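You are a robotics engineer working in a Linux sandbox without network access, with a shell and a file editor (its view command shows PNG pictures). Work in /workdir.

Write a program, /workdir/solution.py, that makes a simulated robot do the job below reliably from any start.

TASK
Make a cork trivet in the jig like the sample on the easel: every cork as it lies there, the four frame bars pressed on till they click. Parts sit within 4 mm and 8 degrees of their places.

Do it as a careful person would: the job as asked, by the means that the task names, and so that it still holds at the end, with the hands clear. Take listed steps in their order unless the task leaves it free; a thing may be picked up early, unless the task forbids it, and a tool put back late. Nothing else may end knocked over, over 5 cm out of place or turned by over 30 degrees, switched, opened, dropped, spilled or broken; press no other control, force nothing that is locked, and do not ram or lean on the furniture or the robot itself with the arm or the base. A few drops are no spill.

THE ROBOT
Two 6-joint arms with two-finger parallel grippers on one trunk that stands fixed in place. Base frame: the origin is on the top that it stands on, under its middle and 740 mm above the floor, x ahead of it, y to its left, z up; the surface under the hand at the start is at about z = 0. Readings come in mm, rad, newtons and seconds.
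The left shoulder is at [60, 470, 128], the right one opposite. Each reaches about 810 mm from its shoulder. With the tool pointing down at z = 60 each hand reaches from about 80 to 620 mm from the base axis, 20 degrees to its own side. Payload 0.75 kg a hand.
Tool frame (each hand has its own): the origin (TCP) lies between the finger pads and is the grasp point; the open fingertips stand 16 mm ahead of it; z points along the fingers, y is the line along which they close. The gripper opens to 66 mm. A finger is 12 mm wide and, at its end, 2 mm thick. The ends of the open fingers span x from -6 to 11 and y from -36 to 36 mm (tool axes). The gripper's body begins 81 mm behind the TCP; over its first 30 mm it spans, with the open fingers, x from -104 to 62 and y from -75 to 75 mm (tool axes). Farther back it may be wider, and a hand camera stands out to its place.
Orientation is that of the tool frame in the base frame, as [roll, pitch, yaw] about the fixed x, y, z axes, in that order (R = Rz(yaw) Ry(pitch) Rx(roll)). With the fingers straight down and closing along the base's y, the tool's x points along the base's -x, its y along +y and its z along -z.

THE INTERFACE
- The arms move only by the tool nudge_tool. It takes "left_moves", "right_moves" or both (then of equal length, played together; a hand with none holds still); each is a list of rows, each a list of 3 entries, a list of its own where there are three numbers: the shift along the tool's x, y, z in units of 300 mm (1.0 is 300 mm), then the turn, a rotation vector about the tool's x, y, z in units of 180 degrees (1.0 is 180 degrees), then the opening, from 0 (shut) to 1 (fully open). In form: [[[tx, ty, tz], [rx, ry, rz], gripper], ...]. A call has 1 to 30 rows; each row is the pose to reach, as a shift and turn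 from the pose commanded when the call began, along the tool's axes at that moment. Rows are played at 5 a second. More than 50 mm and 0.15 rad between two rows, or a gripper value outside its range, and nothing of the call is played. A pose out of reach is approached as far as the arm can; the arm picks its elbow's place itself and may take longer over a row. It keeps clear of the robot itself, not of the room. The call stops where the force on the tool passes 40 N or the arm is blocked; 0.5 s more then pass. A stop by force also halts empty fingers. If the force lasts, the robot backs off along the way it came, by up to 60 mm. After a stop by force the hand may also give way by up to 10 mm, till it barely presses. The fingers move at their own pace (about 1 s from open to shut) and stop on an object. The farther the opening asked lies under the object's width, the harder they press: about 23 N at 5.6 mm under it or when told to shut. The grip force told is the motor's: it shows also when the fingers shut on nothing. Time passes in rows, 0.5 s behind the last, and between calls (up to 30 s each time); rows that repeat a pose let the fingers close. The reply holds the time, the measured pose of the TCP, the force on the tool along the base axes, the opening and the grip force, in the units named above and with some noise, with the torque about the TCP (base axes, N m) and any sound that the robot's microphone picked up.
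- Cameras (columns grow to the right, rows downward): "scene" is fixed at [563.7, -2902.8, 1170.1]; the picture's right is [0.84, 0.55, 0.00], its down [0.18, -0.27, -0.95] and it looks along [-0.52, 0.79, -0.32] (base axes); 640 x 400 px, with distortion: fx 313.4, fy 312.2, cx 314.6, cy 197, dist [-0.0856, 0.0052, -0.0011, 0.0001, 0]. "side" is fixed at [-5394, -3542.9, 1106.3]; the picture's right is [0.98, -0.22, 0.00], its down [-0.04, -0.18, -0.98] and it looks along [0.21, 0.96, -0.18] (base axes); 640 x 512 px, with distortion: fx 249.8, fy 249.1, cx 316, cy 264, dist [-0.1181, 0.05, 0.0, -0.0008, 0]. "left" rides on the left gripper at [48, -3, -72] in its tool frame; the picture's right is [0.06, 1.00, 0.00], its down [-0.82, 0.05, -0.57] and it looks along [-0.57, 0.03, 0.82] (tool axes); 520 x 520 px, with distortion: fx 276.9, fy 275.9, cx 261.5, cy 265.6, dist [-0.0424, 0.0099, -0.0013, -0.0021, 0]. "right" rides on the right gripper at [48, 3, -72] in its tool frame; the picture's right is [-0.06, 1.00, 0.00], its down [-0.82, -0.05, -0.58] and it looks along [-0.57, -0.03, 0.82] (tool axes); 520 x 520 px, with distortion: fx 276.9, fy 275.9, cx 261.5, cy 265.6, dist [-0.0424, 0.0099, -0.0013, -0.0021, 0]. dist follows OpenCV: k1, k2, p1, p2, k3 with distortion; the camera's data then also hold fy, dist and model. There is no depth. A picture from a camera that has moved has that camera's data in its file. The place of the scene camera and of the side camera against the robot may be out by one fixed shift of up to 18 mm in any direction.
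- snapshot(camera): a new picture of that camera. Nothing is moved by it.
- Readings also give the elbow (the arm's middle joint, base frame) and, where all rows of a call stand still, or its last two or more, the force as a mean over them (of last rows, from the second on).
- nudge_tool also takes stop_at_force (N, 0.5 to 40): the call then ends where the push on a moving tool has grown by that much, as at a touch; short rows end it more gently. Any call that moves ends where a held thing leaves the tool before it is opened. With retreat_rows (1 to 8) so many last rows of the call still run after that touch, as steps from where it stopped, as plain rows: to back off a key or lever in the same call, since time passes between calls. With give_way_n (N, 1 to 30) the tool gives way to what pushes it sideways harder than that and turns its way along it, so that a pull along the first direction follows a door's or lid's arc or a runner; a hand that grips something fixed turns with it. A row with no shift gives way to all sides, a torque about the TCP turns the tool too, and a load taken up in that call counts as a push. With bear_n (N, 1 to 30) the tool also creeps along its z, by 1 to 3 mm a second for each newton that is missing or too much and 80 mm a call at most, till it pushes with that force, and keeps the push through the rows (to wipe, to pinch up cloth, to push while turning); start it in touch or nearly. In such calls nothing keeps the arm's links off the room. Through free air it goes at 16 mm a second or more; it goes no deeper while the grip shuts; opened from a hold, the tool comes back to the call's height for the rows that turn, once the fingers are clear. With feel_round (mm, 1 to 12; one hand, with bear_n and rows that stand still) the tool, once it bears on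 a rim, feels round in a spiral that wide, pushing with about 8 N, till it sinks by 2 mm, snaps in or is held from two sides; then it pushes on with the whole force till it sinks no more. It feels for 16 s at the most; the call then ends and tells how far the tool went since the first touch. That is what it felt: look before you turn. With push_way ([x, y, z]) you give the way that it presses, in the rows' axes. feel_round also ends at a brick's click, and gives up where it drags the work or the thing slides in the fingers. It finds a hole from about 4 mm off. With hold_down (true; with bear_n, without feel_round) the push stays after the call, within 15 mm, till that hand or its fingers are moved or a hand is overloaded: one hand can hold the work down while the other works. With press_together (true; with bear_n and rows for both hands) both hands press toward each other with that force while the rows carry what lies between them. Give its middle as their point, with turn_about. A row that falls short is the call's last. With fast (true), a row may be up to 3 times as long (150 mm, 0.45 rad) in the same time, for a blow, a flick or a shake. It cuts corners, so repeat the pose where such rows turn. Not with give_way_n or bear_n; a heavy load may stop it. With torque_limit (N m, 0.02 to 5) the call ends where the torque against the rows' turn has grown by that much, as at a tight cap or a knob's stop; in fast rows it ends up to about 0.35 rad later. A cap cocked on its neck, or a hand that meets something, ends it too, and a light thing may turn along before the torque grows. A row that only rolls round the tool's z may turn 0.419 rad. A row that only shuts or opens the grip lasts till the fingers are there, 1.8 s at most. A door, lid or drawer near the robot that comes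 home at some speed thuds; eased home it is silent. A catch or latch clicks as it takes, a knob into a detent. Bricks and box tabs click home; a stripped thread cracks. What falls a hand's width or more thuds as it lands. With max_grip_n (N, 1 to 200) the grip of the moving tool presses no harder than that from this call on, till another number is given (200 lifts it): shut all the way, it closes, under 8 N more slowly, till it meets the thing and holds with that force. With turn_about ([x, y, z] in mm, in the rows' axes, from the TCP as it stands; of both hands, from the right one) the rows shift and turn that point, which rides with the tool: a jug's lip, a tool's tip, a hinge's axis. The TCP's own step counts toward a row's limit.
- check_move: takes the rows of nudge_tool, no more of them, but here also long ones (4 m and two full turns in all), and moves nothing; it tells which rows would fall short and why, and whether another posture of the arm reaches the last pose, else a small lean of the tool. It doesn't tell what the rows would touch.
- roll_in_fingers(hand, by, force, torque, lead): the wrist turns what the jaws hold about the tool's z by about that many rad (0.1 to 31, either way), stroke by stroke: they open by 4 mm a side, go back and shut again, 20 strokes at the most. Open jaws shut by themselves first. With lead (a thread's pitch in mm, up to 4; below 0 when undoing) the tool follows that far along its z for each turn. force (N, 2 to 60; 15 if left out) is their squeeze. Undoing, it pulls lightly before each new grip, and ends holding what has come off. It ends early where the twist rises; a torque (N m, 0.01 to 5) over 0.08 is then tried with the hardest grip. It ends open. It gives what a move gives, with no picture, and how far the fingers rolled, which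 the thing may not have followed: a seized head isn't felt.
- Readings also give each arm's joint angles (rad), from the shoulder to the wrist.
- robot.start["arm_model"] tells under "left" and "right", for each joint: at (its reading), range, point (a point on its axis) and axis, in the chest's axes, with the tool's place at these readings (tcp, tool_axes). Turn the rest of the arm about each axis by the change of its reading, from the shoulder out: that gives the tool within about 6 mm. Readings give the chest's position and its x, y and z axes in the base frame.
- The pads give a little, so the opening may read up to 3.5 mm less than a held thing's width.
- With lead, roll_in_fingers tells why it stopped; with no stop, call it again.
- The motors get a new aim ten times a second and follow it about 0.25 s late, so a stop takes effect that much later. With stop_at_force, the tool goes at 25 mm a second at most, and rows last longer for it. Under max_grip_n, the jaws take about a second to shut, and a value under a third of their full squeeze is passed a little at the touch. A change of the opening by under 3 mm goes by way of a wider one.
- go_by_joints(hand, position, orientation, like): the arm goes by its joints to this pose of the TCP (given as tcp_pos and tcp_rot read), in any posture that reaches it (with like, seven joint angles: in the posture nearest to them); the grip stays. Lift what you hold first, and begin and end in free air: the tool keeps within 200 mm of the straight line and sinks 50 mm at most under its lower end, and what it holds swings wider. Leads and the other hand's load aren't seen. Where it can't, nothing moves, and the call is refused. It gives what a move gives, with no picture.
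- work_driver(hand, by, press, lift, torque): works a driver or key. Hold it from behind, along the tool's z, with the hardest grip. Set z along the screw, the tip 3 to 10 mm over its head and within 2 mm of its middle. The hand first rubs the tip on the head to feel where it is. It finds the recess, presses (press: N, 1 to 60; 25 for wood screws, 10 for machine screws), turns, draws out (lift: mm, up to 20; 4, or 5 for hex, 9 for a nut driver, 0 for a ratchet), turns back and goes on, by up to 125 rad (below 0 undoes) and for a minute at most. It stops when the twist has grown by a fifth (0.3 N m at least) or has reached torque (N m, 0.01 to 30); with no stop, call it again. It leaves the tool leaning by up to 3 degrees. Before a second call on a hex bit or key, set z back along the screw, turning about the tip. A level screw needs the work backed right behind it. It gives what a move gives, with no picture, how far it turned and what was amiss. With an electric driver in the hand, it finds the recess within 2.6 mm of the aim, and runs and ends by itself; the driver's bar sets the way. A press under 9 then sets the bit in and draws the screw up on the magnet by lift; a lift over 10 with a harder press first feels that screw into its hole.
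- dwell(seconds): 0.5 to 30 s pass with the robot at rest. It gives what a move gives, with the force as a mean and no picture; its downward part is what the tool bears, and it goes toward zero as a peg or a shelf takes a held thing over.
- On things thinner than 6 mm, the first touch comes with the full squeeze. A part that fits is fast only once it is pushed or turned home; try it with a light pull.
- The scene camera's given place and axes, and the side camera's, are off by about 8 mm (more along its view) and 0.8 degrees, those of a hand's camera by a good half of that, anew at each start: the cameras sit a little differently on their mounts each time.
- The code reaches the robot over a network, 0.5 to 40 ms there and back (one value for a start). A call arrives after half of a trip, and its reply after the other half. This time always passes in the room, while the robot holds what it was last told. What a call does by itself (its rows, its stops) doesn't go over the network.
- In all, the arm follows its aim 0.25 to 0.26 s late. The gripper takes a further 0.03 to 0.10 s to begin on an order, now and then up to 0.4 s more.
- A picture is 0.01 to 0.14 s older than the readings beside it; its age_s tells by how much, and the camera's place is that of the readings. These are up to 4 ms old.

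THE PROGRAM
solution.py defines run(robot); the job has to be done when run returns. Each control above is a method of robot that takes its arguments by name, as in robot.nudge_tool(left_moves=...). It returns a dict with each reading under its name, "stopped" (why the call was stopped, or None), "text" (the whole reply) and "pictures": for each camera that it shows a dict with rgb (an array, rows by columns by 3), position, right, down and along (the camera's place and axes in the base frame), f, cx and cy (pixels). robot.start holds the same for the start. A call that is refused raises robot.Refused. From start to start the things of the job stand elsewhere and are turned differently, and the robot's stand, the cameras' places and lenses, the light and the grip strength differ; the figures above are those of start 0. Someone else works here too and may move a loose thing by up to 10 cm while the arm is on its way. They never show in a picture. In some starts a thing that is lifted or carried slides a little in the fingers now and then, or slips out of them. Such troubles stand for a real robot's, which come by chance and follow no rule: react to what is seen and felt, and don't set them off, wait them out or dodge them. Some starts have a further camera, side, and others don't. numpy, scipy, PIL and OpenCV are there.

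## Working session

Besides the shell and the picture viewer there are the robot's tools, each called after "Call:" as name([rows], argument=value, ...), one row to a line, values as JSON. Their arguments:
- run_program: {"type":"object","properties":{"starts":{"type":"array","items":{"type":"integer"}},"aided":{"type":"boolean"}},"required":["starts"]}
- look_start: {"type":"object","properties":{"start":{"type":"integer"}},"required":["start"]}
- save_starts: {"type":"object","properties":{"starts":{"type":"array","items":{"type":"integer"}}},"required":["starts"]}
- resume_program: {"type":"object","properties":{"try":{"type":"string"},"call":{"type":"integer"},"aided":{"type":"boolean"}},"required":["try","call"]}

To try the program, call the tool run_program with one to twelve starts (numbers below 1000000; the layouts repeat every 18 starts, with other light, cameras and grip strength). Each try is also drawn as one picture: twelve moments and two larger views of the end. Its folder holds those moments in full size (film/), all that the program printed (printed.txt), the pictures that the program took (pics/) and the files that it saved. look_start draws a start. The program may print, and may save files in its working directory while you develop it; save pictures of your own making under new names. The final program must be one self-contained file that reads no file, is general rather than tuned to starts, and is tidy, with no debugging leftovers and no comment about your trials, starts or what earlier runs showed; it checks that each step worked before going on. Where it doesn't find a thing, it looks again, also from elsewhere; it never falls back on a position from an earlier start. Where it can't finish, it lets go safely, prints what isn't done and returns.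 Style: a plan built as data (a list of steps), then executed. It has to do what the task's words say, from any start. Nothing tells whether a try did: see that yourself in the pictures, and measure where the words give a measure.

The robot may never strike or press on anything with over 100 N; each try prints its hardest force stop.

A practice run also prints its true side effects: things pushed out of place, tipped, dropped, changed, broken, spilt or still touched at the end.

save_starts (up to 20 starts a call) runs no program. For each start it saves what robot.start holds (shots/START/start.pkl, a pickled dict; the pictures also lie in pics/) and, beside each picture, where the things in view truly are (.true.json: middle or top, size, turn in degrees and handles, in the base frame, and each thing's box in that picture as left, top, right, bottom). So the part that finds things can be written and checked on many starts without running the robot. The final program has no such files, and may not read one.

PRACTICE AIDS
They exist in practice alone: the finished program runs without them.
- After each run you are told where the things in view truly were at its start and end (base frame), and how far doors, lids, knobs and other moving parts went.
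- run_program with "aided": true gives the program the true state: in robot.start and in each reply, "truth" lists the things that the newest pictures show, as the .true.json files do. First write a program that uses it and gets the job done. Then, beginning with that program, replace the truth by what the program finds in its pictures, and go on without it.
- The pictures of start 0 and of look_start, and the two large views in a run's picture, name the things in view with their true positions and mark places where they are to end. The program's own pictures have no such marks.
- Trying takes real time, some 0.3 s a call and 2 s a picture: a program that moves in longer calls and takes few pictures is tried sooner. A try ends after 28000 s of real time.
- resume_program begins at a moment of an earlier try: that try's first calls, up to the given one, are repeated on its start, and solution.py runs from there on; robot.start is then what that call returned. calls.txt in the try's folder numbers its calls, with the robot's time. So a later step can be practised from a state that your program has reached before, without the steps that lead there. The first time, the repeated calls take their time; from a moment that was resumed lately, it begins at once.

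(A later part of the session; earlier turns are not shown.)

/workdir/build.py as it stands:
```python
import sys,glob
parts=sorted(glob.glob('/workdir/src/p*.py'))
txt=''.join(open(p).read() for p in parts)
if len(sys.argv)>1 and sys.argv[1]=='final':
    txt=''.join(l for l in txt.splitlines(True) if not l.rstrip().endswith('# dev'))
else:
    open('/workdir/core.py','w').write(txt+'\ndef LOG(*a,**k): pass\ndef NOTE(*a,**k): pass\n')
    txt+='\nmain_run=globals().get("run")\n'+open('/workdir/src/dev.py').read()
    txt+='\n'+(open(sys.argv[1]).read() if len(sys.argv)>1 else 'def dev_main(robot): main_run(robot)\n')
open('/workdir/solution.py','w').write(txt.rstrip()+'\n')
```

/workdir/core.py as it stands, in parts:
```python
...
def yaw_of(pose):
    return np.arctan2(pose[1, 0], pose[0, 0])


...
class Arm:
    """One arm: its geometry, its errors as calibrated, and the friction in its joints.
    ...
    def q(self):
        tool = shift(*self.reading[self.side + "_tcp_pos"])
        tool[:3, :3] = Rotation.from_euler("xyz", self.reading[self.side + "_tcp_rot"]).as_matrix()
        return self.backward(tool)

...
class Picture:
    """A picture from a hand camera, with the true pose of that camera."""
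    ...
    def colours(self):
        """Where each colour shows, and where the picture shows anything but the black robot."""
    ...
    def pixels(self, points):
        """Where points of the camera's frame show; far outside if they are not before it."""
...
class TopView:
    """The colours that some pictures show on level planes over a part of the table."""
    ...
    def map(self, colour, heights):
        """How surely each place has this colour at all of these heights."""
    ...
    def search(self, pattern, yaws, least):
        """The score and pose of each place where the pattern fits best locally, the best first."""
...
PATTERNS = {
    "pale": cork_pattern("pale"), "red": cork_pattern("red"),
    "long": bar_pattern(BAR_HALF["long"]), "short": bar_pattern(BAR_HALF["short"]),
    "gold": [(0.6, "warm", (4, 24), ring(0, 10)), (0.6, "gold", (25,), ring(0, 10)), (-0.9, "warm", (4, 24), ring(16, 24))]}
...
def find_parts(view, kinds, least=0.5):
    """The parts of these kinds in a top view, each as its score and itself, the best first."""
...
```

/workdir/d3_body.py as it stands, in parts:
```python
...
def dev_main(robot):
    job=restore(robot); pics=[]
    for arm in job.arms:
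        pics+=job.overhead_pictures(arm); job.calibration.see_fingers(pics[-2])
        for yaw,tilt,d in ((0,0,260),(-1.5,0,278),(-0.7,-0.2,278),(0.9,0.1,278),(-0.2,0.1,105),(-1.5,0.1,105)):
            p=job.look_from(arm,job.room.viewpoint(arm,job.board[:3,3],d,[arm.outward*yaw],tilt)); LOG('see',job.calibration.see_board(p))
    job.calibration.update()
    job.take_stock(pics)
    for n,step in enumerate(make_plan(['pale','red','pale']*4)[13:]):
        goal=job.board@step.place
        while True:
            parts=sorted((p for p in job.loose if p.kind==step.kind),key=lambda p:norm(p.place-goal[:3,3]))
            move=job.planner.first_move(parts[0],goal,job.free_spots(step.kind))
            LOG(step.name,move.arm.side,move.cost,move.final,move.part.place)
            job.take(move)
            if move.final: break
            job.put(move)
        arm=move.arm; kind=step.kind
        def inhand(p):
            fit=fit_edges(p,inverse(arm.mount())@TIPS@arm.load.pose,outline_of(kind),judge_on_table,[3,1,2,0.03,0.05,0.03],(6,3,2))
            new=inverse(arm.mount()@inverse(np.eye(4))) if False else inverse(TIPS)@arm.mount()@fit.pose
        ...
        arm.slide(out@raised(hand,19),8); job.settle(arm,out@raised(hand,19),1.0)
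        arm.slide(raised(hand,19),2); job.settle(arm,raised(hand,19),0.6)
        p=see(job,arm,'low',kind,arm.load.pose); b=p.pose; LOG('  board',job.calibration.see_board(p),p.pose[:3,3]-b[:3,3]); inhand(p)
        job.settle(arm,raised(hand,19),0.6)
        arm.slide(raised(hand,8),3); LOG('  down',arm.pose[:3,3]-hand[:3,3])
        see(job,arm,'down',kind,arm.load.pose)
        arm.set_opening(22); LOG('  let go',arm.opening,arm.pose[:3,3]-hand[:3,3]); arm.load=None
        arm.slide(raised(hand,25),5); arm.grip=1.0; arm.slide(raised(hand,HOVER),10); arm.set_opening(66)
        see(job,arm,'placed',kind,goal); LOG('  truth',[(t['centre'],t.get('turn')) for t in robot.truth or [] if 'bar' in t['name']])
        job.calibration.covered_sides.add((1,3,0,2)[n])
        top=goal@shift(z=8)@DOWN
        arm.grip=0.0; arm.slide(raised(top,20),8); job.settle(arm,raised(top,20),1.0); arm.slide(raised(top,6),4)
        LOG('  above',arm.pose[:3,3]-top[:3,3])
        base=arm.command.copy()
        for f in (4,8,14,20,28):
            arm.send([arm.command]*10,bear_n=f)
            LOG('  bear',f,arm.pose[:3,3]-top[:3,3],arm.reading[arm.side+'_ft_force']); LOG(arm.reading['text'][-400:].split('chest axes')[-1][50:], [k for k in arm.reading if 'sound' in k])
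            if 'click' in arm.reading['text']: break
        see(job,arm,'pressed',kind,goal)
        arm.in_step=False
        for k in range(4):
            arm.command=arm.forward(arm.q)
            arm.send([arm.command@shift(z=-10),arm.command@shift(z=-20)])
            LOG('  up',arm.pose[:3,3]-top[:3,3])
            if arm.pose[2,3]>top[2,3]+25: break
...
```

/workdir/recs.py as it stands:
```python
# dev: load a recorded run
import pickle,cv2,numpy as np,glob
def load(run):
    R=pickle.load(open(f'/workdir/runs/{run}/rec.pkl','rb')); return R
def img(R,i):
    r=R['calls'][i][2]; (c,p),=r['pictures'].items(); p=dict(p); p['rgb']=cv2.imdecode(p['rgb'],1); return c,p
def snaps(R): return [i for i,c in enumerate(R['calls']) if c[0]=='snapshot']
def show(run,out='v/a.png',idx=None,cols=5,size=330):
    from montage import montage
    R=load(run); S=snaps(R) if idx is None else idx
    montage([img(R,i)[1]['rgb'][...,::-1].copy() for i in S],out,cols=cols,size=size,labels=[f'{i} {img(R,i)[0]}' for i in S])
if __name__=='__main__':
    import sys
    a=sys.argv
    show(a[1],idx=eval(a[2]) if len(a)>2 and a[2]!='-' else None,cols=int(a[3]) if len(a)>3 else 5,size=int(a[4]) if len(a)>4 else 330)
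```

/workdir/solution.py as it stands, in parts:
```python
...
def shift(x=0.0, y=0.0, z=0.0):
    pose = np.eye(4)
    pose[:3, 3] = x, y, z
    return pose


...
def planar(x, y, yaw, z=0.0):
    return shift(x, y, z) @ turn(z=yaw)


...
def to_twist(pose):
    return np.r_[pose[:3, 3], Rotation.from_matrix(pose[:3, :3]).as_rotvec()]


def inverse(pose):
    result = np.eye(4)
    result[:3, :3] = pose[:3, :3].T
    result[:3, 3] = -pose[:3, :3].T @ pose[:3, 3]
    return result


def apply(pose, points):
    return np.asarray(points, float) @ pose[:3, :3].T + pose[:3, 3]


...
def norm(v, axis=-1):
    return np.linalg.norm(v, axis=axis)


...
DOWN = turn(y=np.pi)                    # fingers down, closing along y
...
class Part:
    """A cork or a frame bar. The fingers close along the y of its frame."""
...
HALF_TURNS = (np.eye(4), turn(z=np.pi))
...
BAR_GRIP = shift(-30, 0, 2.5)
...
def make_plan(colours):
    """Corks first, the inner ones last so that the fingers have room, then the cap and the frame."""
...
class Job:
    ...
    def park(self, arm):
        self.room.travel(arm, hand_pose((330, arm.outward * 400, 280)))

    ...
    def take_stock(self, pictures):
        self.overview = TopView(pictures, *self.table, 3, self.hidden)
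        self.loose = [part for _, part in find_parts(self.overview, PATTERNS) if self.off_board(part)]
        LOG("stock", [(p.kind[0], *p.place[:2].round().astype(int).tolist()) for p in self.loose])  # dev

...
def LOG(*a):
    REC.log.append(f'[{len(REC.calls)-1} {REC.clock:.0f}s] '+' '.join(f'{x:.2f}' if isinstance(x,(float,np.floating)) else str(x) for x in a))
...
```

Call:
resume_program(try="014_start8", call=340, aided=true)

```text
start 8: the program ran to its end; ended at 450 s after 9 calls; force stops 1, the hardest at 40 N; side effects: none; picture: runs/015_start8/film.png
truly, at the start (base frame, mm): red cork middle [294.0, -273.0, 18.0], turned 10.0 degrees; red cork middle [283.0, -210.0, 18.0], turned 10.0 degrees; red cork middle [239.0, -283.0, 18.0], turned 10.0 degrees; red cork middle [228.0, -220.0, 18.0], turned 10.0 degrees; long frame bar middle [377.0, 302.0, 8.0], turned -76.0 degrees; long frame bar middle [500.0, 236.0, 8.0], turned 153.0 degrees; short frame bar middle [517.0, -281.0, 8.0], turned 46.0 degrees; short frame bar middle [397.0, -306.0, 8.0], turned 50.0 degrees; sample trivet middle [518.0, -108.0, 98.0], turned -88.0 degrees; trivet board middle [270.0, 0.0, 12.0], turned -90.0 degrees; cork rest middle [196.0, 246.0, 5.0], turned -92.0 degrees; cork rest middle [262.0, -247.0, 5.0], turned -80.0 degrees
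truly, at the end (base frame, mm): pale cork middle [317.0, 38.0, 20.0], turned 0.0 degrees; red cork middle [246.0, -38.0, 20.0], turned 0.0 degrees; pale cork middle [222.0, -39.0, 20.0], turned 0.0 degrees; pale cork middle [267.0, 37.0, 20.0], turned 0.0 degrees; red cork middle [293.0, 36.0, 20.0], turned 0.0 degrees; pale cork middle [271.0, -38.0, 20.0], turned 0.0 degrees; pale cork middle [232.0, 47.0, 20.0], turned -90.0 degrees; red cork middle [307.0, -24.0, 20.0], turned 90.0 degrees; pale cork middle [307.0, -47.0, 20.0], turned -90.0 degrees; pale cork middle [228.0, -3.0, 20.0], turned -90.0 degrees; red cork middle [233.0, 22.0, 20.0], turned 90.0 degrees; gold capped cork middle [270.0, 0.0, 22.0], turned -6.0 degrees; long frame bar middle [377.0, 302.0, 8.0], turned -76.0 degrees; long frame bar middle [500.0, 236.0, 8.0], turned 153.0 degrees; short frame bar middle [517.0, -281.0, 8.0], turned 46.0 degrees; short frame bar middle [397.0, -306.0, 8.0], turned 50.0 degrees
Traceback (most recent call last):
  File "solution.py", line 1336, in run
    try: dev_main(REC)
         ~~~~~~~~^^^^^
  File "solution.py", line 1357, in dev_main
    p=job.look_from(arm,job.room.viewpoint(arm,job.board[:3,3],d,[arm.outward*yaw],tilt)); LOG('see',job.calibration.see_board(p))
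  File "solution.py", line 1166, in look_from
    self.travel(arm, pose)
    ~~~~~~~~~~~^^^^^^^^^^^
  File "solution.py", line 1160, in travel
    self.room.travel(arm, pose)
    ~~~~~~~~~~~~~~~~^^^^^^^^^^^
  File "solution.py", line 714, in travel
    raise Trouble(f"the {arm.side} arm was stopped: {stopped}")
<run_path>.Trouble: the left arm was stopped: stopped in row 10 (left hand): the force on the tool passed its limit at 40 N (the readings are from after the stop) (hand on the other arm); the commanded pose is now the measured one
```

```bash
cd /workdir; tail -3 runs/014_start8/calls.txt | cut -c1-150
```

```text
339 440.2 s nudge_tool
340 440.3 s snapshot
341 444.0 s nudge_tool
```

Call:
resume_program(try="014_start8", call=341, aided=true)

```text
start 8: the program ran to its end; ended at 724 s after 156 calls; force stops 0; side effects: none; picture: runs/016_start8/film.png
truly, at the start (base frame, mm): red cork middle [294.0, -273.0, 18.0], turned 10.0 degrees; red cork middle [283.0, -210.0, 18.0], turned 10.0 degrees; red cork middle [239.0, -283.0, 18.0], turned 10.0 degrees; red cork middle [228.0, -220.0, 18.0], turned 10.0 degrees; long frame bar middle [377.0, 302.0, 8.0], turned -76.0 degrees; long frame bar middle [500.0, 236.0, 8.0], turned 153.0 degrees; short frame bar middle [517.0, -281.0, 8.0], turned 46.0 degrees; short frame bar middle [397.0, -306.0, 8.0], turned 50.0 degrees; sample trivet middle [518.0, -108.0, 98.0], turned -88.0 degrees; trivet board middle [270.0, 0.0, 12.0], turned -90.0 degrees; cork rest middle [196.0, 246.0, 5.0], turned -92.0 degrees; cork rest middle [262.0, -247.0, 5.0], turned -80.0 degrees
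truly, at the end (base frame, mm): pale cork middle [318.0, 37.0, 20.0], turned 0.0 degrees; red cork middle [247.0, -38.0, 20.0], turned 0.0 degrees; pale cork middle [222.0, -38.0, 20.0], turned 0.0 degrees; pale cork middle [268.0, 37.0, 20.0], turned 0.0 degrees; red cork middle [294.0, 36.0, 20.0], turned 0.0 degrees; pale cork middle [271.0, -38.0, 20.0], turned 0.0 degrees; pale cork middle [232.0, 48.0, 20.0], turned -90.0 degrees; red cork middle [307.0, -23.0, 20.0], turned 90.0 degrees; pale cork middle [307.0, -47.0, 20.0], turned -90.0 degrees; pale cork middle [228.0, -2.0, 20.0], turned -90.0 degrees; red cork middle [233.0, 22.0, 20.0], turned 90.0 degrees; pale cork middle [170.0, 345.0, 18.0], turned -2.0 degrees; gold capped cork middle [270.0, 0.0, 22.0], turned -6.0 degrees; short frame bar middle [517.0, -281.0, 8.0], turned 46.0 degrees; short frame bar middle [397.0, -306.0, 8.0], turned 50.0 degrees; cork rest middle [262.0, -248.0, 5.0], turned -80.0 degrees
Traceback (most recent call last):
  File "solution.py", line 1336, in run
    try: dev_main(REC)
         ~~~~~~~~^^^^^
  File "solution.py", line 1366, in dev_main
    job.take(move)
    ~~~~~~~~^^^^^^
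  File "solution.py", line 1253, in take
    self.travel(arm, raised(part.pose @ move.grip, HOVER))
    ~~~~~~~~~~~^^^^^^^^^^^^^^^^^^^^^^^^^^^^^^^^^^^^^^^^^^^
  File "solution.py", line 1160, in travel
    self.room.travel(arm, pose)
    ~~~~~~~~~~~~~~~~^^^^^^^^^^^
  File "solution.py", line 711, in travel
    path = self.route(arm, goal)
  File "solution.py", line 707, in route
    raise Trouble(f"the {arm.side} arm finds no free way")
<run_path>.Trouble: the left arm finds no free way
```

```bash
cd /workdir; cat runs/016_start8/log.txt | cut -c1-220
```

```text
[9 454s] see True
[11 458s] see True
[13 460s] see True
[15 464s] see True
[17 468s] see True
[19 471s] see True
[28 484s] see True
[30 488s] see True
[32 491s] see True
[34 495s] see True
[36 499s] see True
[38 502s] see True
[38 502s] stock [('s', 514, -274), ('p', 163, 353), ('s', 397, -304), ('l', 373, 308), ('l', 499, 239), ('s', 295, -241), ('s', 235, 314)]
[38 502s] the left frame bar left 0.06 True [235.   314.09   8.  ]
[41 516s]   sight [22. 52.  0.] -90.00
[41 516s]   lying short [0, 25, 0, 0] [-0.01 -1.4   0.01 -0.   -0.   -0.01]
[42 521s]     settle 0 [ 1.81  0.06 -7.48] 0.21
[43 523s]     settle 1 [ 2.46 -3.05 -0.63] -0.48
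[44 524s]     settle 2 [ 2.65 -0.6  -4.18] 0.29
[45 525s]     settle 3 [ 3.15 -1.42 -3.3 ] -0.12
[46 526s]     settle 4 [ 3.01 -1.17 -2.2 ] -0.08
[47 527s]     settle 5 [ 3.27 -1.12 -2.06] -0.02
[48 528s]     settle 6 [ 3.85 -1.78 -0.87] -0.05
[50 531s]     settle 0 [ 0.04 -0.52 -2.63] 0.09
[51 533s]   gripped 0.00 15.60 [-0.71 -0.3  -3.55]
[54 534s]   inhand [8, 1, 0, 0] [-0.05  0.35 -0.31 -0.   -0.    0.02]
[56 538s]   board True [-1.66  1.97 -1.43]
[56 538s]   inhand [2, 0, 0, 0] [-0.    0.08 -0.04 -0.    0.    0.  ]
[57 539s]     settle 0 [-0.54 -0.36 -3.25] -0.08
[58 540s]     settle 1 [ 0.08 -0.9  -0.35] -0.03
[59 541s]     settle 0 [-0.05 -0.07 -2.12] -0.02
[60 542s]     settle 1 [-0.53  0.09 -1.7 ] -0.00
[61 543s]     settle 2 [-0.48 -0.03 -2.23] -0.06
[62 544s]     settle 3 [-1.06  1.01 -2.92] -0.08
[63 545s]     settle 4 [ 1.46  0.53 -0.16] -0.11
[64 546s]     settle 5 [ 0.42 -0.42 -0.86] 0.05
[65 547s]     settle 6 [-0.31  1.09 -2.39] -0.02
[67 548s]   board True [-1.87 -1.18 -0.85]
[67 548s]   inhand [0, 1, 1, 0] [-1.14 -0.18  0.95  0.    0.03 -0.  ]
[67 548s]     settle 0 [-0.37  0.21 -1.37] -0.05
[68 549s]     settle 1 [-0.17 -0.13 -0.87] -0.11
[69 550s]   down [-0.02 -0.6   9.73]
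[71 552s]   let go 20.40 [1.27 2.53 8.34]
[75 555s]   truth [([377.0, 302.0, 8.0], None), ([500.0, 236.0, 8.0], None), ([517.0, -281.0, 8.0], None)]
[77 559s]     settle 0 [18.16 -2.87 16.12] 123.10
[79 569s]     settle 1 [21.44 -6.6  29.06] 123.49
[81 578s]     settle 2 [22.81 -8.2  22.99] 123.75
[83 588s]     settle 3 [ 24.71 -11.29  16.97] 123.90
[85 597s]     settle 4 [ 26.56 -15.86  15.71] 123.91
[87 607s]     settle 5 [ 30.91 -18.09  17.86] 124.40
[89 617s]     settle 6 [ 38.61 -18.41  35.96] 125.16
[93 636s]   above [ 41.44 -21.85  33.67]
[94 638s]   bear 4 [ 43.89 -26.55   8.75] [1.3, -2.9, 6.0]
[94 638s] 0]] []
[95 641s]   bear 8 [ 44.71 -28.05   6.58] [0.9, -1.6, 12.5]
[95 641s] 0.0, 1.0]] []
[96 643s]   bear 14 [ 45.19 -28.78   6.2 ] [2.0, -3.2, 17.5]
[96 643s] 0.0, 1.0]] []
[97 646s]   bear 20 [ 45.54 -29.72   6.2 ] [0.0, 1.1, 23.8]
[97 646s] 0.0, 1.0]] []
[98 648s]   bear 28 [ 46.02 -29.95   5.93] [-3.6, 6.7, 32.8]
[98 648s] 0.0, 1.0]] []
[100 649s]   up [ 42.91 -29.37   6.44]
[101 650s]   up [ 39.61 -22.25   9.07]
[102 651s]   up [ 38.17 -18.81  19.66]
[103 652s]   up [ 38.22 -17.7   41.11]
[107 655s]   truth [([377.0, 302.0, 8.0], None), ([500.0, 236.0, 8.0], None), ([517.0, -281.0, 8.0], None)]
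[107 655s] the right frame bar right 0.10 True [ 295.   -240.91    8.  ]
[112 670s]   sight [ 4. -4.  0.] 0.00
[112 670s]   lying short [57, 0, 15, 12] [ 0.35 -1.61 -1.02  0.    0.   -0.01]
[113 672s]     settle 0 [ 1.27 -0.23  0.88] 0.02
[114 672s]     settle 1 [-0.    0.39 -0.72] -0.01
[115 674s]     settle 0 [-0.63  1.67  0.57] -0.02
[116 675s]     settle 1 [-1.02  0.2  -1.16] -0.22
[117 677s]   gripped 0.00 15.50 [-1.02 -0.11 -1.06]
[120 678s]   inhand [19, 0, 0, 0] [-0.02  0.36 -0.06 -0.    0.    0.  ]
[122 681s]   board True [-2.03 -1.66 -0.65]
[122 681s]   inhand [0, 1, 0, 0] [-0.    0.05  0.03 -0.   -0.    0.01]
[123 683s]     settle 0 [ 1.53 -1.56 -1.41] 0.21
[124 684s]     settle 1 [-0.94 -0.87 -4.2 ] -0.19
[125 685s]     settle 2 [-0.79 -0.   -1.68] -0.17
[126 686s]     settle 3 [ 0.5   0.96 -0.05] -0.24
[127 687s]     settle 4 [-0.03 -0.34  1.  ] 0.18
[128 688s]     settle 0 [1.11 0.66 0.41] -0.23
[129 689s]     settle 1 [ 0.31 -0.02 -0.8 ] 0.01
[130 689s]   board True [-0.76 -0.66 -0.24]
[130 689s]   inhand [0, 1, 0, 1] [ 0.32  0.06  0.26 -0.   -0.01 -0.  ]
[130 689s]     settle 0 [ 0.16 -0.24 -0.93] 0.02
[131 690s]   down [0.07 0.74 9.43]
[133 692s]   let go 21.70 [-0.15 -0.09  7.01]
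[137 695s]   truth [([517.0, -281.0, 8.0], None), ([397.0, -306.0, 8.0], None)]
[138 697s]     settle 0 [-0.04 -0.1   1.66] 0.27
[139 698s]   above [ 0.63 -0.01  7.12]
[140 701s]   bear 4 [  0.48   0.12 -16.46] [2.2, 3.9, 9.4]
[140 701s] 0.0, 1.0]] []
[141 703s]   bear 8 [  0.48   0.15 -16.55] [4.6, 5.9, 15.0]
[141 703s] 0.0, 1.0]] []
[142 706s]   bear 14 [  0.5    0.29 -16.61] [3.3, 2.1, 19.0]
[142 706s] 02, 0.0001, 1.0]] []
[143 708s]   bear 20 [  0.56   0.39 -16.7 ] [1.6, -1.2, 24.9]
[143 708s] 02, 0.0001, 1.0]] []
[144 711s]   bear 28 [  0.64   0.39 -16.77] [-0.9, -5.8, 31.7]
[144 711s] 03, 0.0001, 1.0]] []
[146 712s]   up [ -0.14  -1.84 -16.34]
[147 713s]   up [ -2.27  -6.52 -11.38]
[148 714s]   up [ 0.39 -7.3   3.83]
[149 714s]   up [ 1.43 -6.73 23.73]
[153 717s]   truth [([517.0, -281.0, 8.0], None), ([397.0, -306.0, 8.0], None)]
[153 717s] the far frame bar left 0.02 True [499.   239.09   8.  ]
[155 724s] real 304.57 cpu 15.85
```

```bash
cd /workdir; python3 - <<'E'
s=open('d3_body.py').read()
s=s.replace("    job.take_stock(pics)\n","    job.take_stock(pics)\n    job.loose=[Part('long',planar(377,302,np.radians(-76),8)),Part('long',planar(500,236,np.radians(153),8)),Part('short',planar(517,-281,np.radians(136),8)),Part('short',planar(397,-306,np.radians(140),8))]\n")
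s=s.replace("top=goal@shift(z=8)@DOWN","top=goal@shift(z=8)@inverse(BAR_GRIP)@inverse(goal)@hand; top[:3,3]=apply(goal,[0,0,8]); top=min((goal@shift(z=8)@h@DOWN for h in HALF_TURNS),key=lambda t:norm(to_twist(inverse(t)@hand)[3:]))")
s=s.replace("LOG(arm.reading['text'][-400:].split('chest axes')[-1][50:], [k for k in arm.reading if 'sound' in k])","LOG([l for l in arm.reading['text'].splitlines() if not l.startswith(('left_','right_','chest','clock'))])")
s=s.replace("for n,step in enumerate(make_plan(['pale','red','pale']*4)[13:]):","for n,step in enumerate(make_plan(['pale','red','pale']*4)[13:]):\n      try: one(job,robot,n,step)\n      except Trouble as e: LOG('TROUBLE',e)\n    job.park(job.active)\ndef one(job,robot,n,step):")
s=s.replace("if 'bar' in t['name']])\n    job.park(job.active)\n","if 'bar' in t['name']])\n")
s=s.replace("t.get('turn')","t.get('yaw')")
open('d3_body.py','w').write(s)
E
cat state_blob.py d3_body.py > d3.py; python3 build.py d3.py; python3 -c "import ast;ast.parse(open('solution.py').read())"
```

```text
(no output)
```

Call:
resume_program(try="014_start8", call=341, aided=true)

```text
start 8: the program ran to its end; ended at 713 s after 192 calls; force stops 0; side effects: none; picture: runs/017_start8/film.png
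truly, at the start (base frame, mm): red cork middle [294.0, -273.0, 18.0], turned 10.0 degrees; red cork middle [283.0, -210.0, 18.0], turned 10.0 degrees; red cork middle [239.0, -283.0, 18.0], turned 10.0 degrees; red cork middle [228.0, -220.0, 18.0], turned 10.0 degrees; long frame bar middle [377.0, 302.0, 8.0], turned -76.0 degrees; long frame bar middle [500.0, 236.0, 8.0], turned 153.0 degrees; short frame bar middle [517.0, -281.0, 8.0], turned 46.0 degrees; short frame bar middle [397.0, -306.0, 8.0], turned 50.0 degrees; sample trivet middle [518.0, -108.0, 98.0], turned -88.0 degrees; trivet board middle [270.0, 0.0, 12.0], turned -90.0 degrees; cork rest middle [196.0, 246.0, 5.0], turned -92.0 degrees; cork rest middle [262.0, -247.0, 5.0], turned -80.0 degrees
truly, at the end (base frame, mm): pale cork middle [318.0, 39.0, 20.0], turned 0.0 degrees; red cork middle [247.0, -36.0, 20.0], turned 0.0 degrees; pale cork middle [223.0, -36.0, 20.0], turned 0.0 degrees; pale cork middle [268.0, 39.0, 20.0], turned 0.0 degrees; red cork middle [293.0, 37.0, 20.0], turned 0.0 degrees; pale cork middle [271.0, -36.0, 20.0], turned 0.0 degrees; pale cork middle [232.0, 49.0, 20.0], turned -90.0 degrees; red cork middle [306.0, -22.0, 20.0], turned 90.0 degrees; pale cork middle [307.0, -46.0, 20.0], turned -90.0 degrees; pale cork middle [230.0, -2.0, 20.0], turned -90.0 degrees; red cork middle [233.0, 23.0, 20.0], turned 90.0 degrees; pale cork middle [170.0, 345.0, 18.0], turned -2.0 degrees; gold capped cork middle [270.0, 1.0, 22.0], turned -6.0 degrees; long frame bar middle [377.0, 302.0, 8.0], turned -76.0 degrees; long frame bar middle [361.0, -110.0, 14.0], turned -94.0 degrees; short frame bar middle [270.0, -68.0, 16.0], turned 90.0 degrees
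```

```bash
cd /workdir; grep -v "settle\|see True" runs/017_start8/log.txt | cut -c1-220
```

```text
[38 502s] stock [('s', 517, -277), ('p', 163, 353), ('s', 397, -304), ('l', 373, 308), ('l', 499, 239), ('s', 295, -241), ('s', 235, 314)]
[38 502s] the left frame bar right 0.26 True [ 397. -306.    8.]
[40 511s]   sight [-2.  4.  0.] 4.00
[40 511s]   lying short [57, 57, 15, 15] [-1.11  0.17 -0.84 -0.   -0.   -0.05]
[45 518s]   gripped 17.30 20.40 [0.59 0.16 0.74]
[48 520s]   inhand [49, 48, 15, 15] [-0.16 -0.19 -0.89  0.01  0.    0.01]
[48 520s] TROUBLE the right arm finds no free way
[48 520s] the right frame bar right 0.70 True [ 517. -281.    8.]
[51 528s]   sight [-2.  6.  0.] 2.00
[51 528s]   lying short [57, 57, 15, 15] [-1.4  -0.18 -0.74  0.   -0.   -0.01]
[56 535s]   gripped 16.90 19.60 [-0.09  0.88  0.92]
[59 537s]   inhand [24, 49, 15, 15] [ 0.15  0.01 -2.62  0.   -0.01  0.  ]
[61 541s]   board True [-3.64  0.03  2.4 ]
[61 541s]   inhand [29, 39, 3, 15] [ 0.42  0.03 -0.26 -0.   -0.    0.  ]
[64 544s]   board True [-1.2  -0.78 -0.39]
[64 544s]   inhand [11, 33, 0, 15] [ 1.08  0.02 -0.23 -0.    0.01  0.  ]
[65 545s]   down [-0.33 -0.57  8.03]
[67 546s]   let go 21.90 [-0.9  -0.71  6.51]
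[71 550s]   truth [([270.0, -68.0, 17.0], 90.0), ([396.0, -306.0, 8.0], 50.0)]
[75 555s]   above [0.4  0.28 6.16]
[76 557s] TEXT heard: snap
[76 557s]   bear 4 [-0.83  1.04 -0.08] [-1.1, -3.0, 5.8]
[76 557s] ["right joints allow a turn about the tool's z of: [5.061, -0.873]", 'heard: snap']
[77 560s]   bear 8 [-0.86  1.06 -0.19] [5.0, 5.4, 16.6]
[77 560s] ["right joints allow a turn about the tool's z of: [5.061, -0.873]"]
[78 562s]   bear 14 [-0.86  1.22 -0.26] [3.5, 1.6, 18.0]
[78 562s] ["right joints allow a turn about the tool's z of: [5.061, -0.873]"]
[79 565s]   bear 20 [-0.77  1.19 -0.34] [1.8, -2.3, 23.8]
[79 565s] ["right joints allow a turn about the tool's z of: [5.061, -0.873]"]
[80 567s]   bear 28 [-0.62  1.32 -0.52] [-1.6, -5.5, 33.2]
[80 567s] ["right joints allow a turn about the tool's z of: [5.061, -0.873]"]
[82 568s]   up [-1.28 -0.4   0.23]
[83 569s]   up [-3.34 -4.68  6.07]
[84 570s]   up [-2.02 -6.05 20.08]
[85 571s]   up [ 0.66 -5.78 39.86]
[89 574s]   truth [([269.0, -69.0, 16.0], 90.0), ([396.0, -306.0, 8.0], 50.0)]
[89 574s] the far frame bar left 0.02 True [500. 236.   8.]
[93 583s]   sight [ 82. -62.   0.] -21.00
[93 583s]   lying long [2, 1, 0, 0] [ 0.03 -0.87  0.04  0.   -0.    0.03]
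[106 602s]   gripped 17.10 19.90 [-0.88 -0.97 -0.53]
[109 604s]   inhand [20, 20, 0, 0] [ 0.98 -1.93  0.69  0.01 -0.01  0.06]
[111 610s]   board True [ 0.    1.13 -1.15]
[111 610s]   inhand [0, 12, 0, 0] [ 0.02 -0.19  0.53  0.    0.01  0.  ]
[116 615s]   board True [-0.23  1.14  0.  ]
[116 615s]   inhand [1, 13, 0, 0] [ 0.56 -1.75 -0.18  0.01  0.    0.04]
[117 616s]   down [0.94 0.68 8.33]
[119 618s]   let go 21.70 [2.51 0.49 5.89]
[123 621s]   truth [([377.0, 302.0, 8.0], -76.0), ([361.0, -110.0, 14.0], -94.0), ([269.0, -69.0, 16.0], 90.0)]
[127 626s]   above [ 0.08 -0.78  5.6 ]
[128 629s]   bear 4 [  0.69  -1.37 -16.84] [8.2, -9.8, 15.1]
[128 629s] ["left joints allow a turn about the tool's z of: [5.585, -0.349]"]
[129 631s]   bear 8 [  0.69  -1.36 -16.74] [6.6, -8.8, 12.5]
[129 631s] ["left joints allow a turn about the tool's z of: [5.585, -0.349]"]
[130 634s]   bear 14 [  0.81  -1.36 -16.92] [5.5, -5.5, 17.6]
[130 634s] ["left joints allow a turn about the tool's z of: [5.585, -0.349]"]
[131 636s]   bear 20 [  1.1   -1.45 -17.02] [3.8, -2.3, 22.5]
[131 636s] ["left joints allow a turn about the tool's z of: [5.585, -0.349]"]
[132 639s]   bear 28 [  1.27  -1.5  -17.27] [1.0, 2.3, 33.3]
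[132 639s] ["left joints allow a turn about the tool's z of: [5.585, -0.349]"]
[134 640s]   up [  1.29  -1.37 -16.87]
[135 641s]   up [ -1.21   2.42 -11.99]
[136 642s]   up [-2.38  4.46 -3.08]
[137 643s]   up [-2.41  5.07 11.83]
[141 646s]   truth [([377.0, 302.0, 8.0], -76.0), ([361.0, -110.0, 14.0], -94.0), ([270.0, -69.0, 16.0], 90.0)]
[141 646s] the near frame bar left 0.11 True [377. 302.   8.]
[143 651s]   sight [48. 60.  0.] 70.00
[143 651s]   lying long [0, 1, 2, 0] [ 0.64  0.03 -0.    0.    0.    0.  ]
[149 662s]   gripped 0.00 16.10 [-0.1   0.45 -1.11]
[152 664s]   inhand [1, 1, 0, 0] [-0.05 -0.55 -0.08  0.   -0.   -0.01]
[154 668s]   board True [ 0.54 -2.46  0.57]
[154 668s]   inhand [5, 1, 0, 1] [-0.99  0.11 -0.45  0.    0.02  0.  ]
[162 675s]   board True [ 0.33 -1.14 -0.14]
[162 675s]   inhand [1, 1, 0, 2] [-0.88 -0.08 -0.77  0.    0.03 -0.01]
[168 681s]   down [ 0.51 -0.03  8.49]
[170 683s]   let go 22.00 [0.43 0.09 7.51]
[174 686s]   truth [([377.0, 302.0, 8.0], -76.0), ([270.0, -69.0, 16.0], 90.0), ([396.0, -306.0, 8.0], 50.0)]
[176 689s]   above [0.14 0.15 7.46]
[177 692s]   bear 4 [ -1.62  -1.61 -11.97] [0.6, -3.5, 7.5]
[177 692s] ["left joints allow a turn about the tool's z of: [5.76, -0.175]"]
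[178 694s]   bear 8 [ -2.77  -3.09 -17.13] [0.4, -4.4, 11.5]
[178 694s] ["left joints allow a turn about the tool's z of: [5.76, -0.175]"]
[179 697s]   bear 14 [ -2.48  -3.72 -17.21] [1.1, -2.8, 17.2]
[179 697s] ["left joints allow a turn about the tool's z of: [5.76, -0.175]"]
[180 699s]   bear 20 [ -2.4   -3.71 -17.3 ] [1.1, 0.7, 24.1]
[180 699s] ["left joints allow a turn about the tool's z of: [5.76, -0.175]"]
[181 702s]   bear 28 [ -2.26  -3.98 -17.31] [0.9, 5.5, 31.7]
[181 702s] ["left joints allow a turn about the tool's z of: [5.76, -0.175]"]
[183 703s]   up [ -2.74  -2.08 -16.9 ]
[184 704s]   up [ -3.9    4.58 -12.98]
[185 705s]   up [-2.4   6.36 -0.98]
[186 706s]   up [ 0.08  6.6  19.56]
[190 708s]   truth [([377.0, 302.0, 8.0], -76.0), ([270.0, -68.0, 16.0], 90.0), ([396.0, -306.0, 8.0], 50.0)]
[191 713s] real 365.02 cpu 18.10
```

```bash
cd /workdir; python3 - <<'E'
from recs import *
R=load('017_start8'); print(snaps(R))
E
python3 recs.py 017_start8 "[40,48,51,59,61,64,66,71,89,93,109,143]" 4 480
```

```text
[3, 5, 7, 9, 11, 13, 15, 17, 19, 22, 24, 26, 28, 30, 32, 34, 36, 38, 40, 47, 48, 51, 58, 59, 61, 64, 66, 71, 81, 89, 93, 108, 109, 111, 116, 118, 123, 133, 141, 143, 151, 152, 154, 162, 169, 174, 182, 190]
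```

View /workdir/v/a.png

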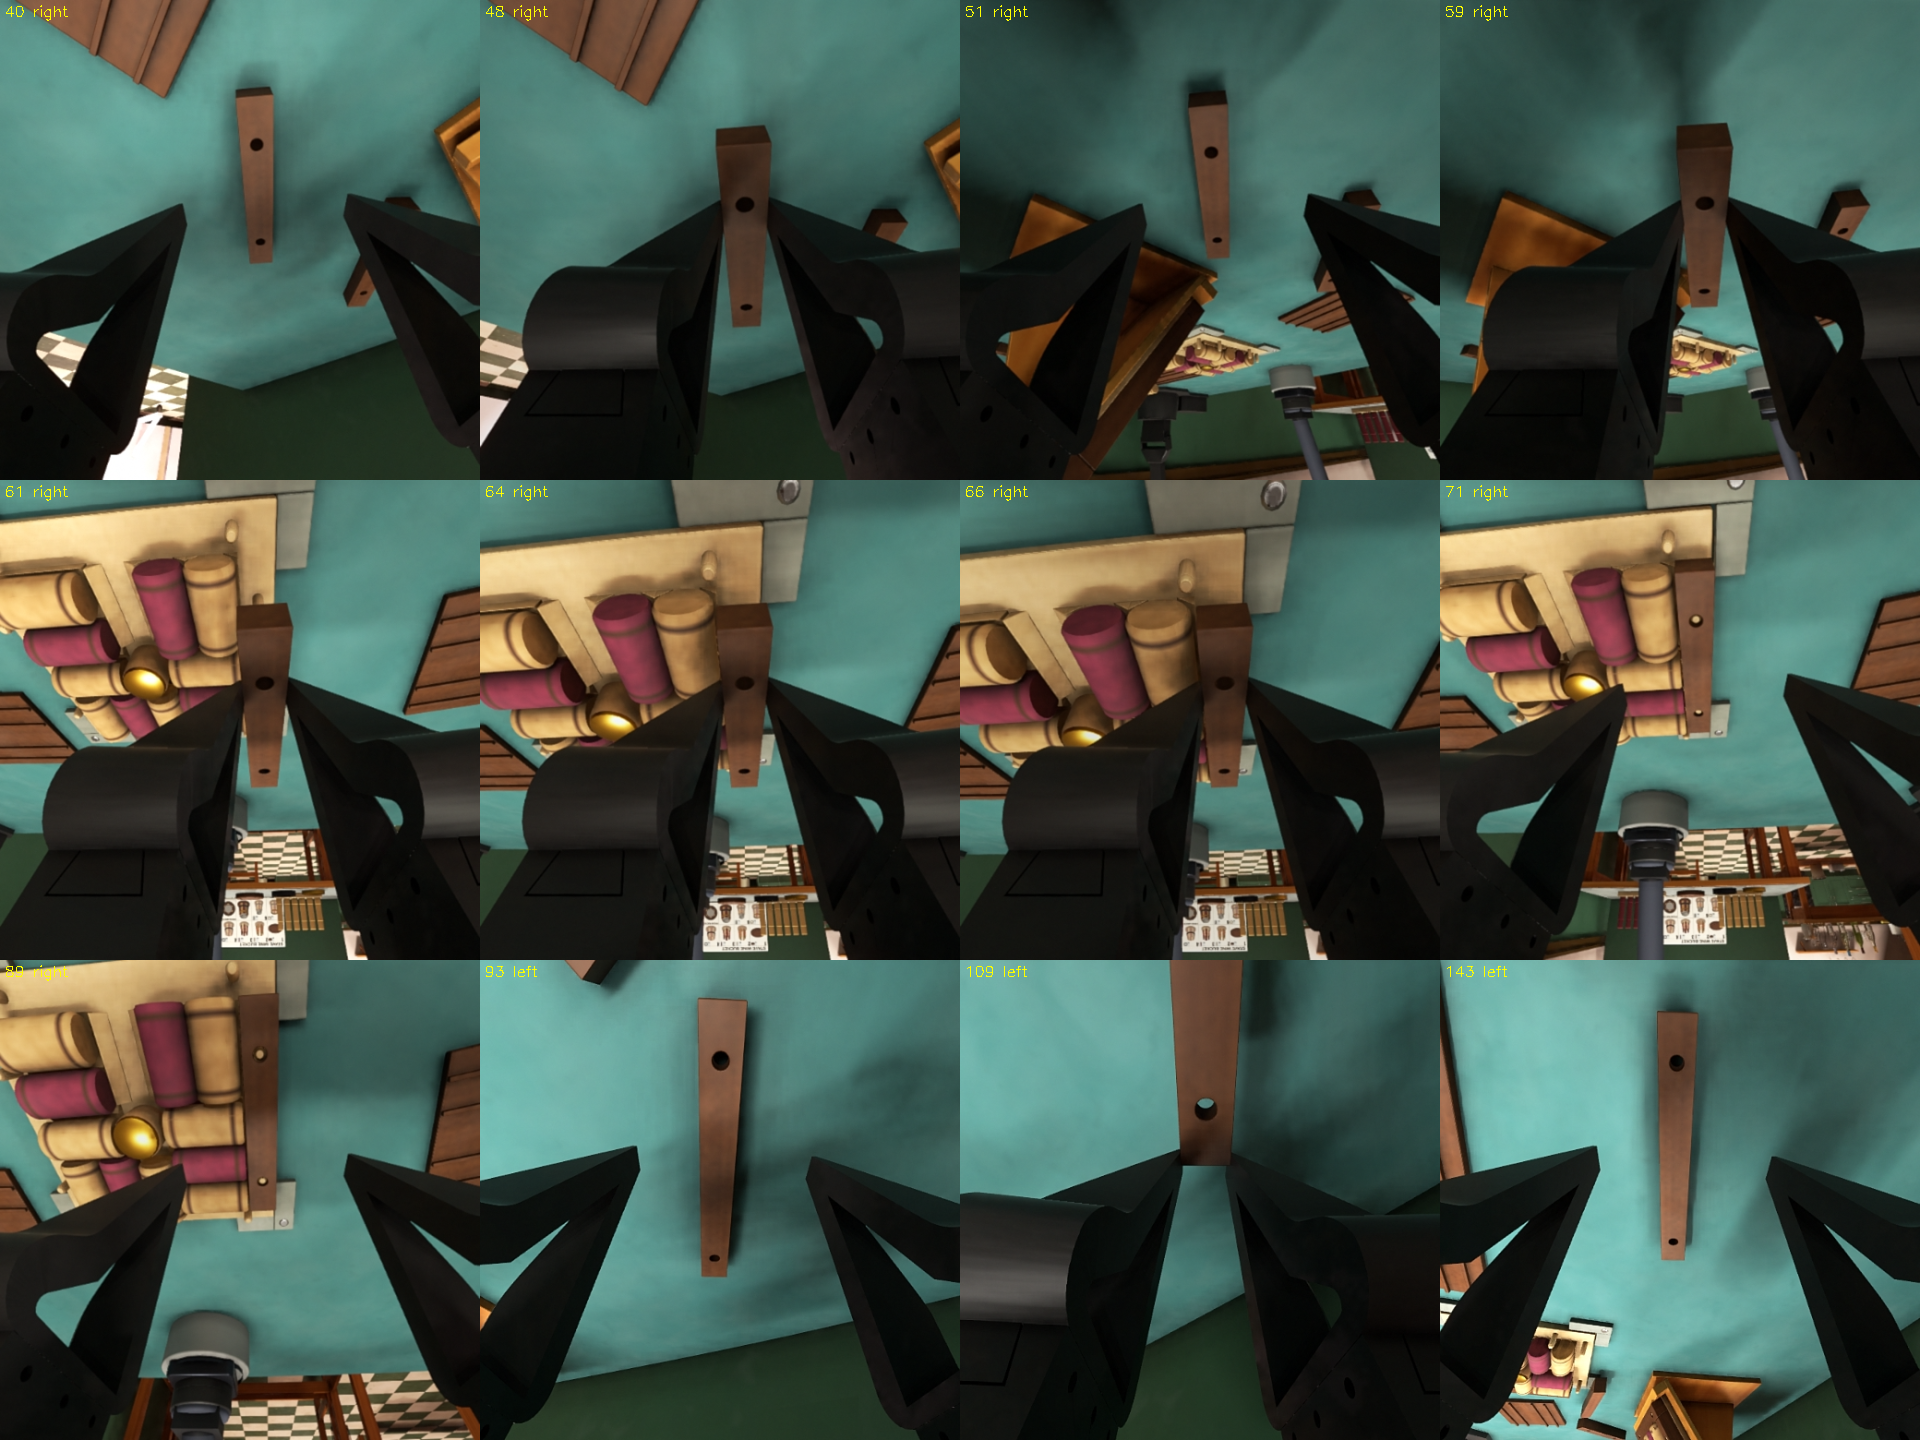

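```bash
cd /workdir; cat > off2.py <<'E'
# dev: rebuild Picture objects (dict notes); each picture gets the errors noted at or after it
import core as C, numpy as np, pickle, cv2, copy
from recs import *
np.set_printoptions(precision=2,suppress=True,linewidth=200)
class Fake:
    Refused=Exception
    def snapshot(s,camera): return {'pictures':{camera:s.pic}}
def pictures(run,only=None,base=None):
    R=load(run); rb=Fake(); rb.start=dict(R['start'])
    if 'arm_model' not in rb.start: rb.start={**load(base)['start'],**rb.start}
    arms={h:C.Arm(rb,h) for h in ('left','right')}; P={}; last=rb.start
    side={i:list(c[2]['pictures'])[0] for i,c in enumerate(R['calls']) if c[0]=='snapshot'}
    notes=[n for n in R['notes'] if isinstance(n,dict) and n['call'] in side and 'errors' in n and np.ndim(n['errors'])==1]
    for i,(n,k,r) in enumerate(R['calls']):
        if n=='snapshot':
            c,p=img(R,i); rb.pic=p; arms[c].reading=last; pic=C.Picture(arms[c])
            if only is None or i in only:
                pic.arm=copy.copy(arms[c]); mine=[m for m in notes if side[m['call']]==c]
                m=[m for m in mine if m['call']>=i] or mine[-1:]
                if m: pic.arm.errors=m[0]['errors']
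                pic.truth=r.get('truth'); pic.notes={m['tag']:m for m in R['notes'] if isinstance(m,dict) and m['call']==i}; P[i]=pic
        elif isinstance(r,dict) and 'left_tcp_pos' in r: last=r
    return R,arms,P
def draw(pic,pose,edges,im=None,col=(0,255,0),scale=1):
    im=cv2.resize(np.clip(pic.rgb,0,255).astype(np.uint8)[...,::-1].copy(),None,fx=scale,fy=scale,interpolation=cv2.INTER_CUBIC) if im is None else im
    for u in pic.pixels(C.apply(pose,edges[:,:3])): cv2.circle(im,tuple(((u+.5)*scale).astype(int).tolist()),1,col,-1)
    return im
E
cat > q2.py <<'E'
from off2 import *
R,arms,P=pictures('017_start8',[93,143],'014_start8')
for i,c in ((93,(500,236)),(143,(377,302))):
    p=P[i]; v=C.TopView([p],np.array(c)-150,np.array(c)+150,2)
    print(p.brightness,[(round(s,2),q.kind,q.place,np.degrees(C.yaw_of(q.pose))) for s,q in C.find_parts(v,C.BARS,0.3)])
    cv2.imwrite(f'v/b{i}.png',np.hstack([p.colours[k] for k in('brown','table','seen')])*255)
E
python3 q2.py
```

```text
131.4281 [(np.float32(0.79), 'short', array([508., 232.,   8.]), np.float64(156.0)), (np.float32(0.43), 'long', array([582., 174.,   8.]), np.float64(132.0)), (np.float32(0.37), 'long', array([524., 252.,   8.]), np.float64(0.0)), (np.float32(0.37), 'long', array([506., 208.,   8.]), np.float64(132.0)), (np.float32(0.37), 'short', array([482., 296.,   8.]), np.float64(59.99999999999999)), (np.float32(0.36), 'short', array([440., 210.,   8.]), np.float64(66.0)), (np.float32(0.33), 'short', array([426., 232.,   8.]), np.float64(24.000000000000004))]
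150.93509 [(np.float32(0.91), 'short', array([371., 320.,   8.]), np.float64(108.0)), (np.float32(0.41), 'long', array([425., 362.,   8.]), np.float64(174.0)), (np.float32(0.41), 'short', array([403., 384.,   8.]), np.float64(18.0)), (np.float32(0.4), 'short', array([315., 350.,   8.]), np.float64(24.000000000000004)), (np.float32(0.39), 'long', array([435., 238.,   8.]), np.float64(144.0)), (np.float32(0.39), 'short', array([365., 236.,   8.]), np.float64(66.0)), (np.float32(0.38), 'short', array([397., 344.,   8.]), np.float64(150.0)), (np.float32(0.36), 'short', array([339., 326.,   8.]), np.float64(66.0))][ WARN:0@2.645] global loadsave.cpp:1063 imwrite_ Unsupported depth image for selected encoder is fallbacked to CV_8U.
```

```bash
cd /workdir; cat >> q2.py <<'E'
    for kind in C.BARS: print(kind,[(round(float(s),2),q[:2,3],round(np.degrees(C.yaw_of(q)))) for s,q in v.search(C.PATTERNS[kind],np.radians(np.arange(0,180,6)),0.5)])
    cv2.imwrite(f'v/c{i}.png',np.hstack([cv2.resize(np.hstack([v.map('brown',(2,14)),v.map('table',(8,))]),(1040,520)),p.colours['brown']])*255)
cv2.imwrite('v/a.png',np.vstack([cv2.imread('v/c93.png'),cv2.imread('v/c143.png')]))
E
python3 q2.py 2>&1 | grep -v float32
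```

```text
[ WARN:0@1.921] global loadsave.cpp:1063 imwrite_ Unsupported depth image for selected encoder is fallbacked to CV_8U.
long [(0.78, array([512., 230.]), 156)]
short [(0.79, array([508., 232.]), 156)]
long [(0.75, array([377., 304.]), 108), (0.67, array([367., 334.]), 108), (0.5, array([385., 276.]), 108)]
short [(0.91, array([371., 320.]), 108), (0.61, array([379., 294.]), 108)]
```

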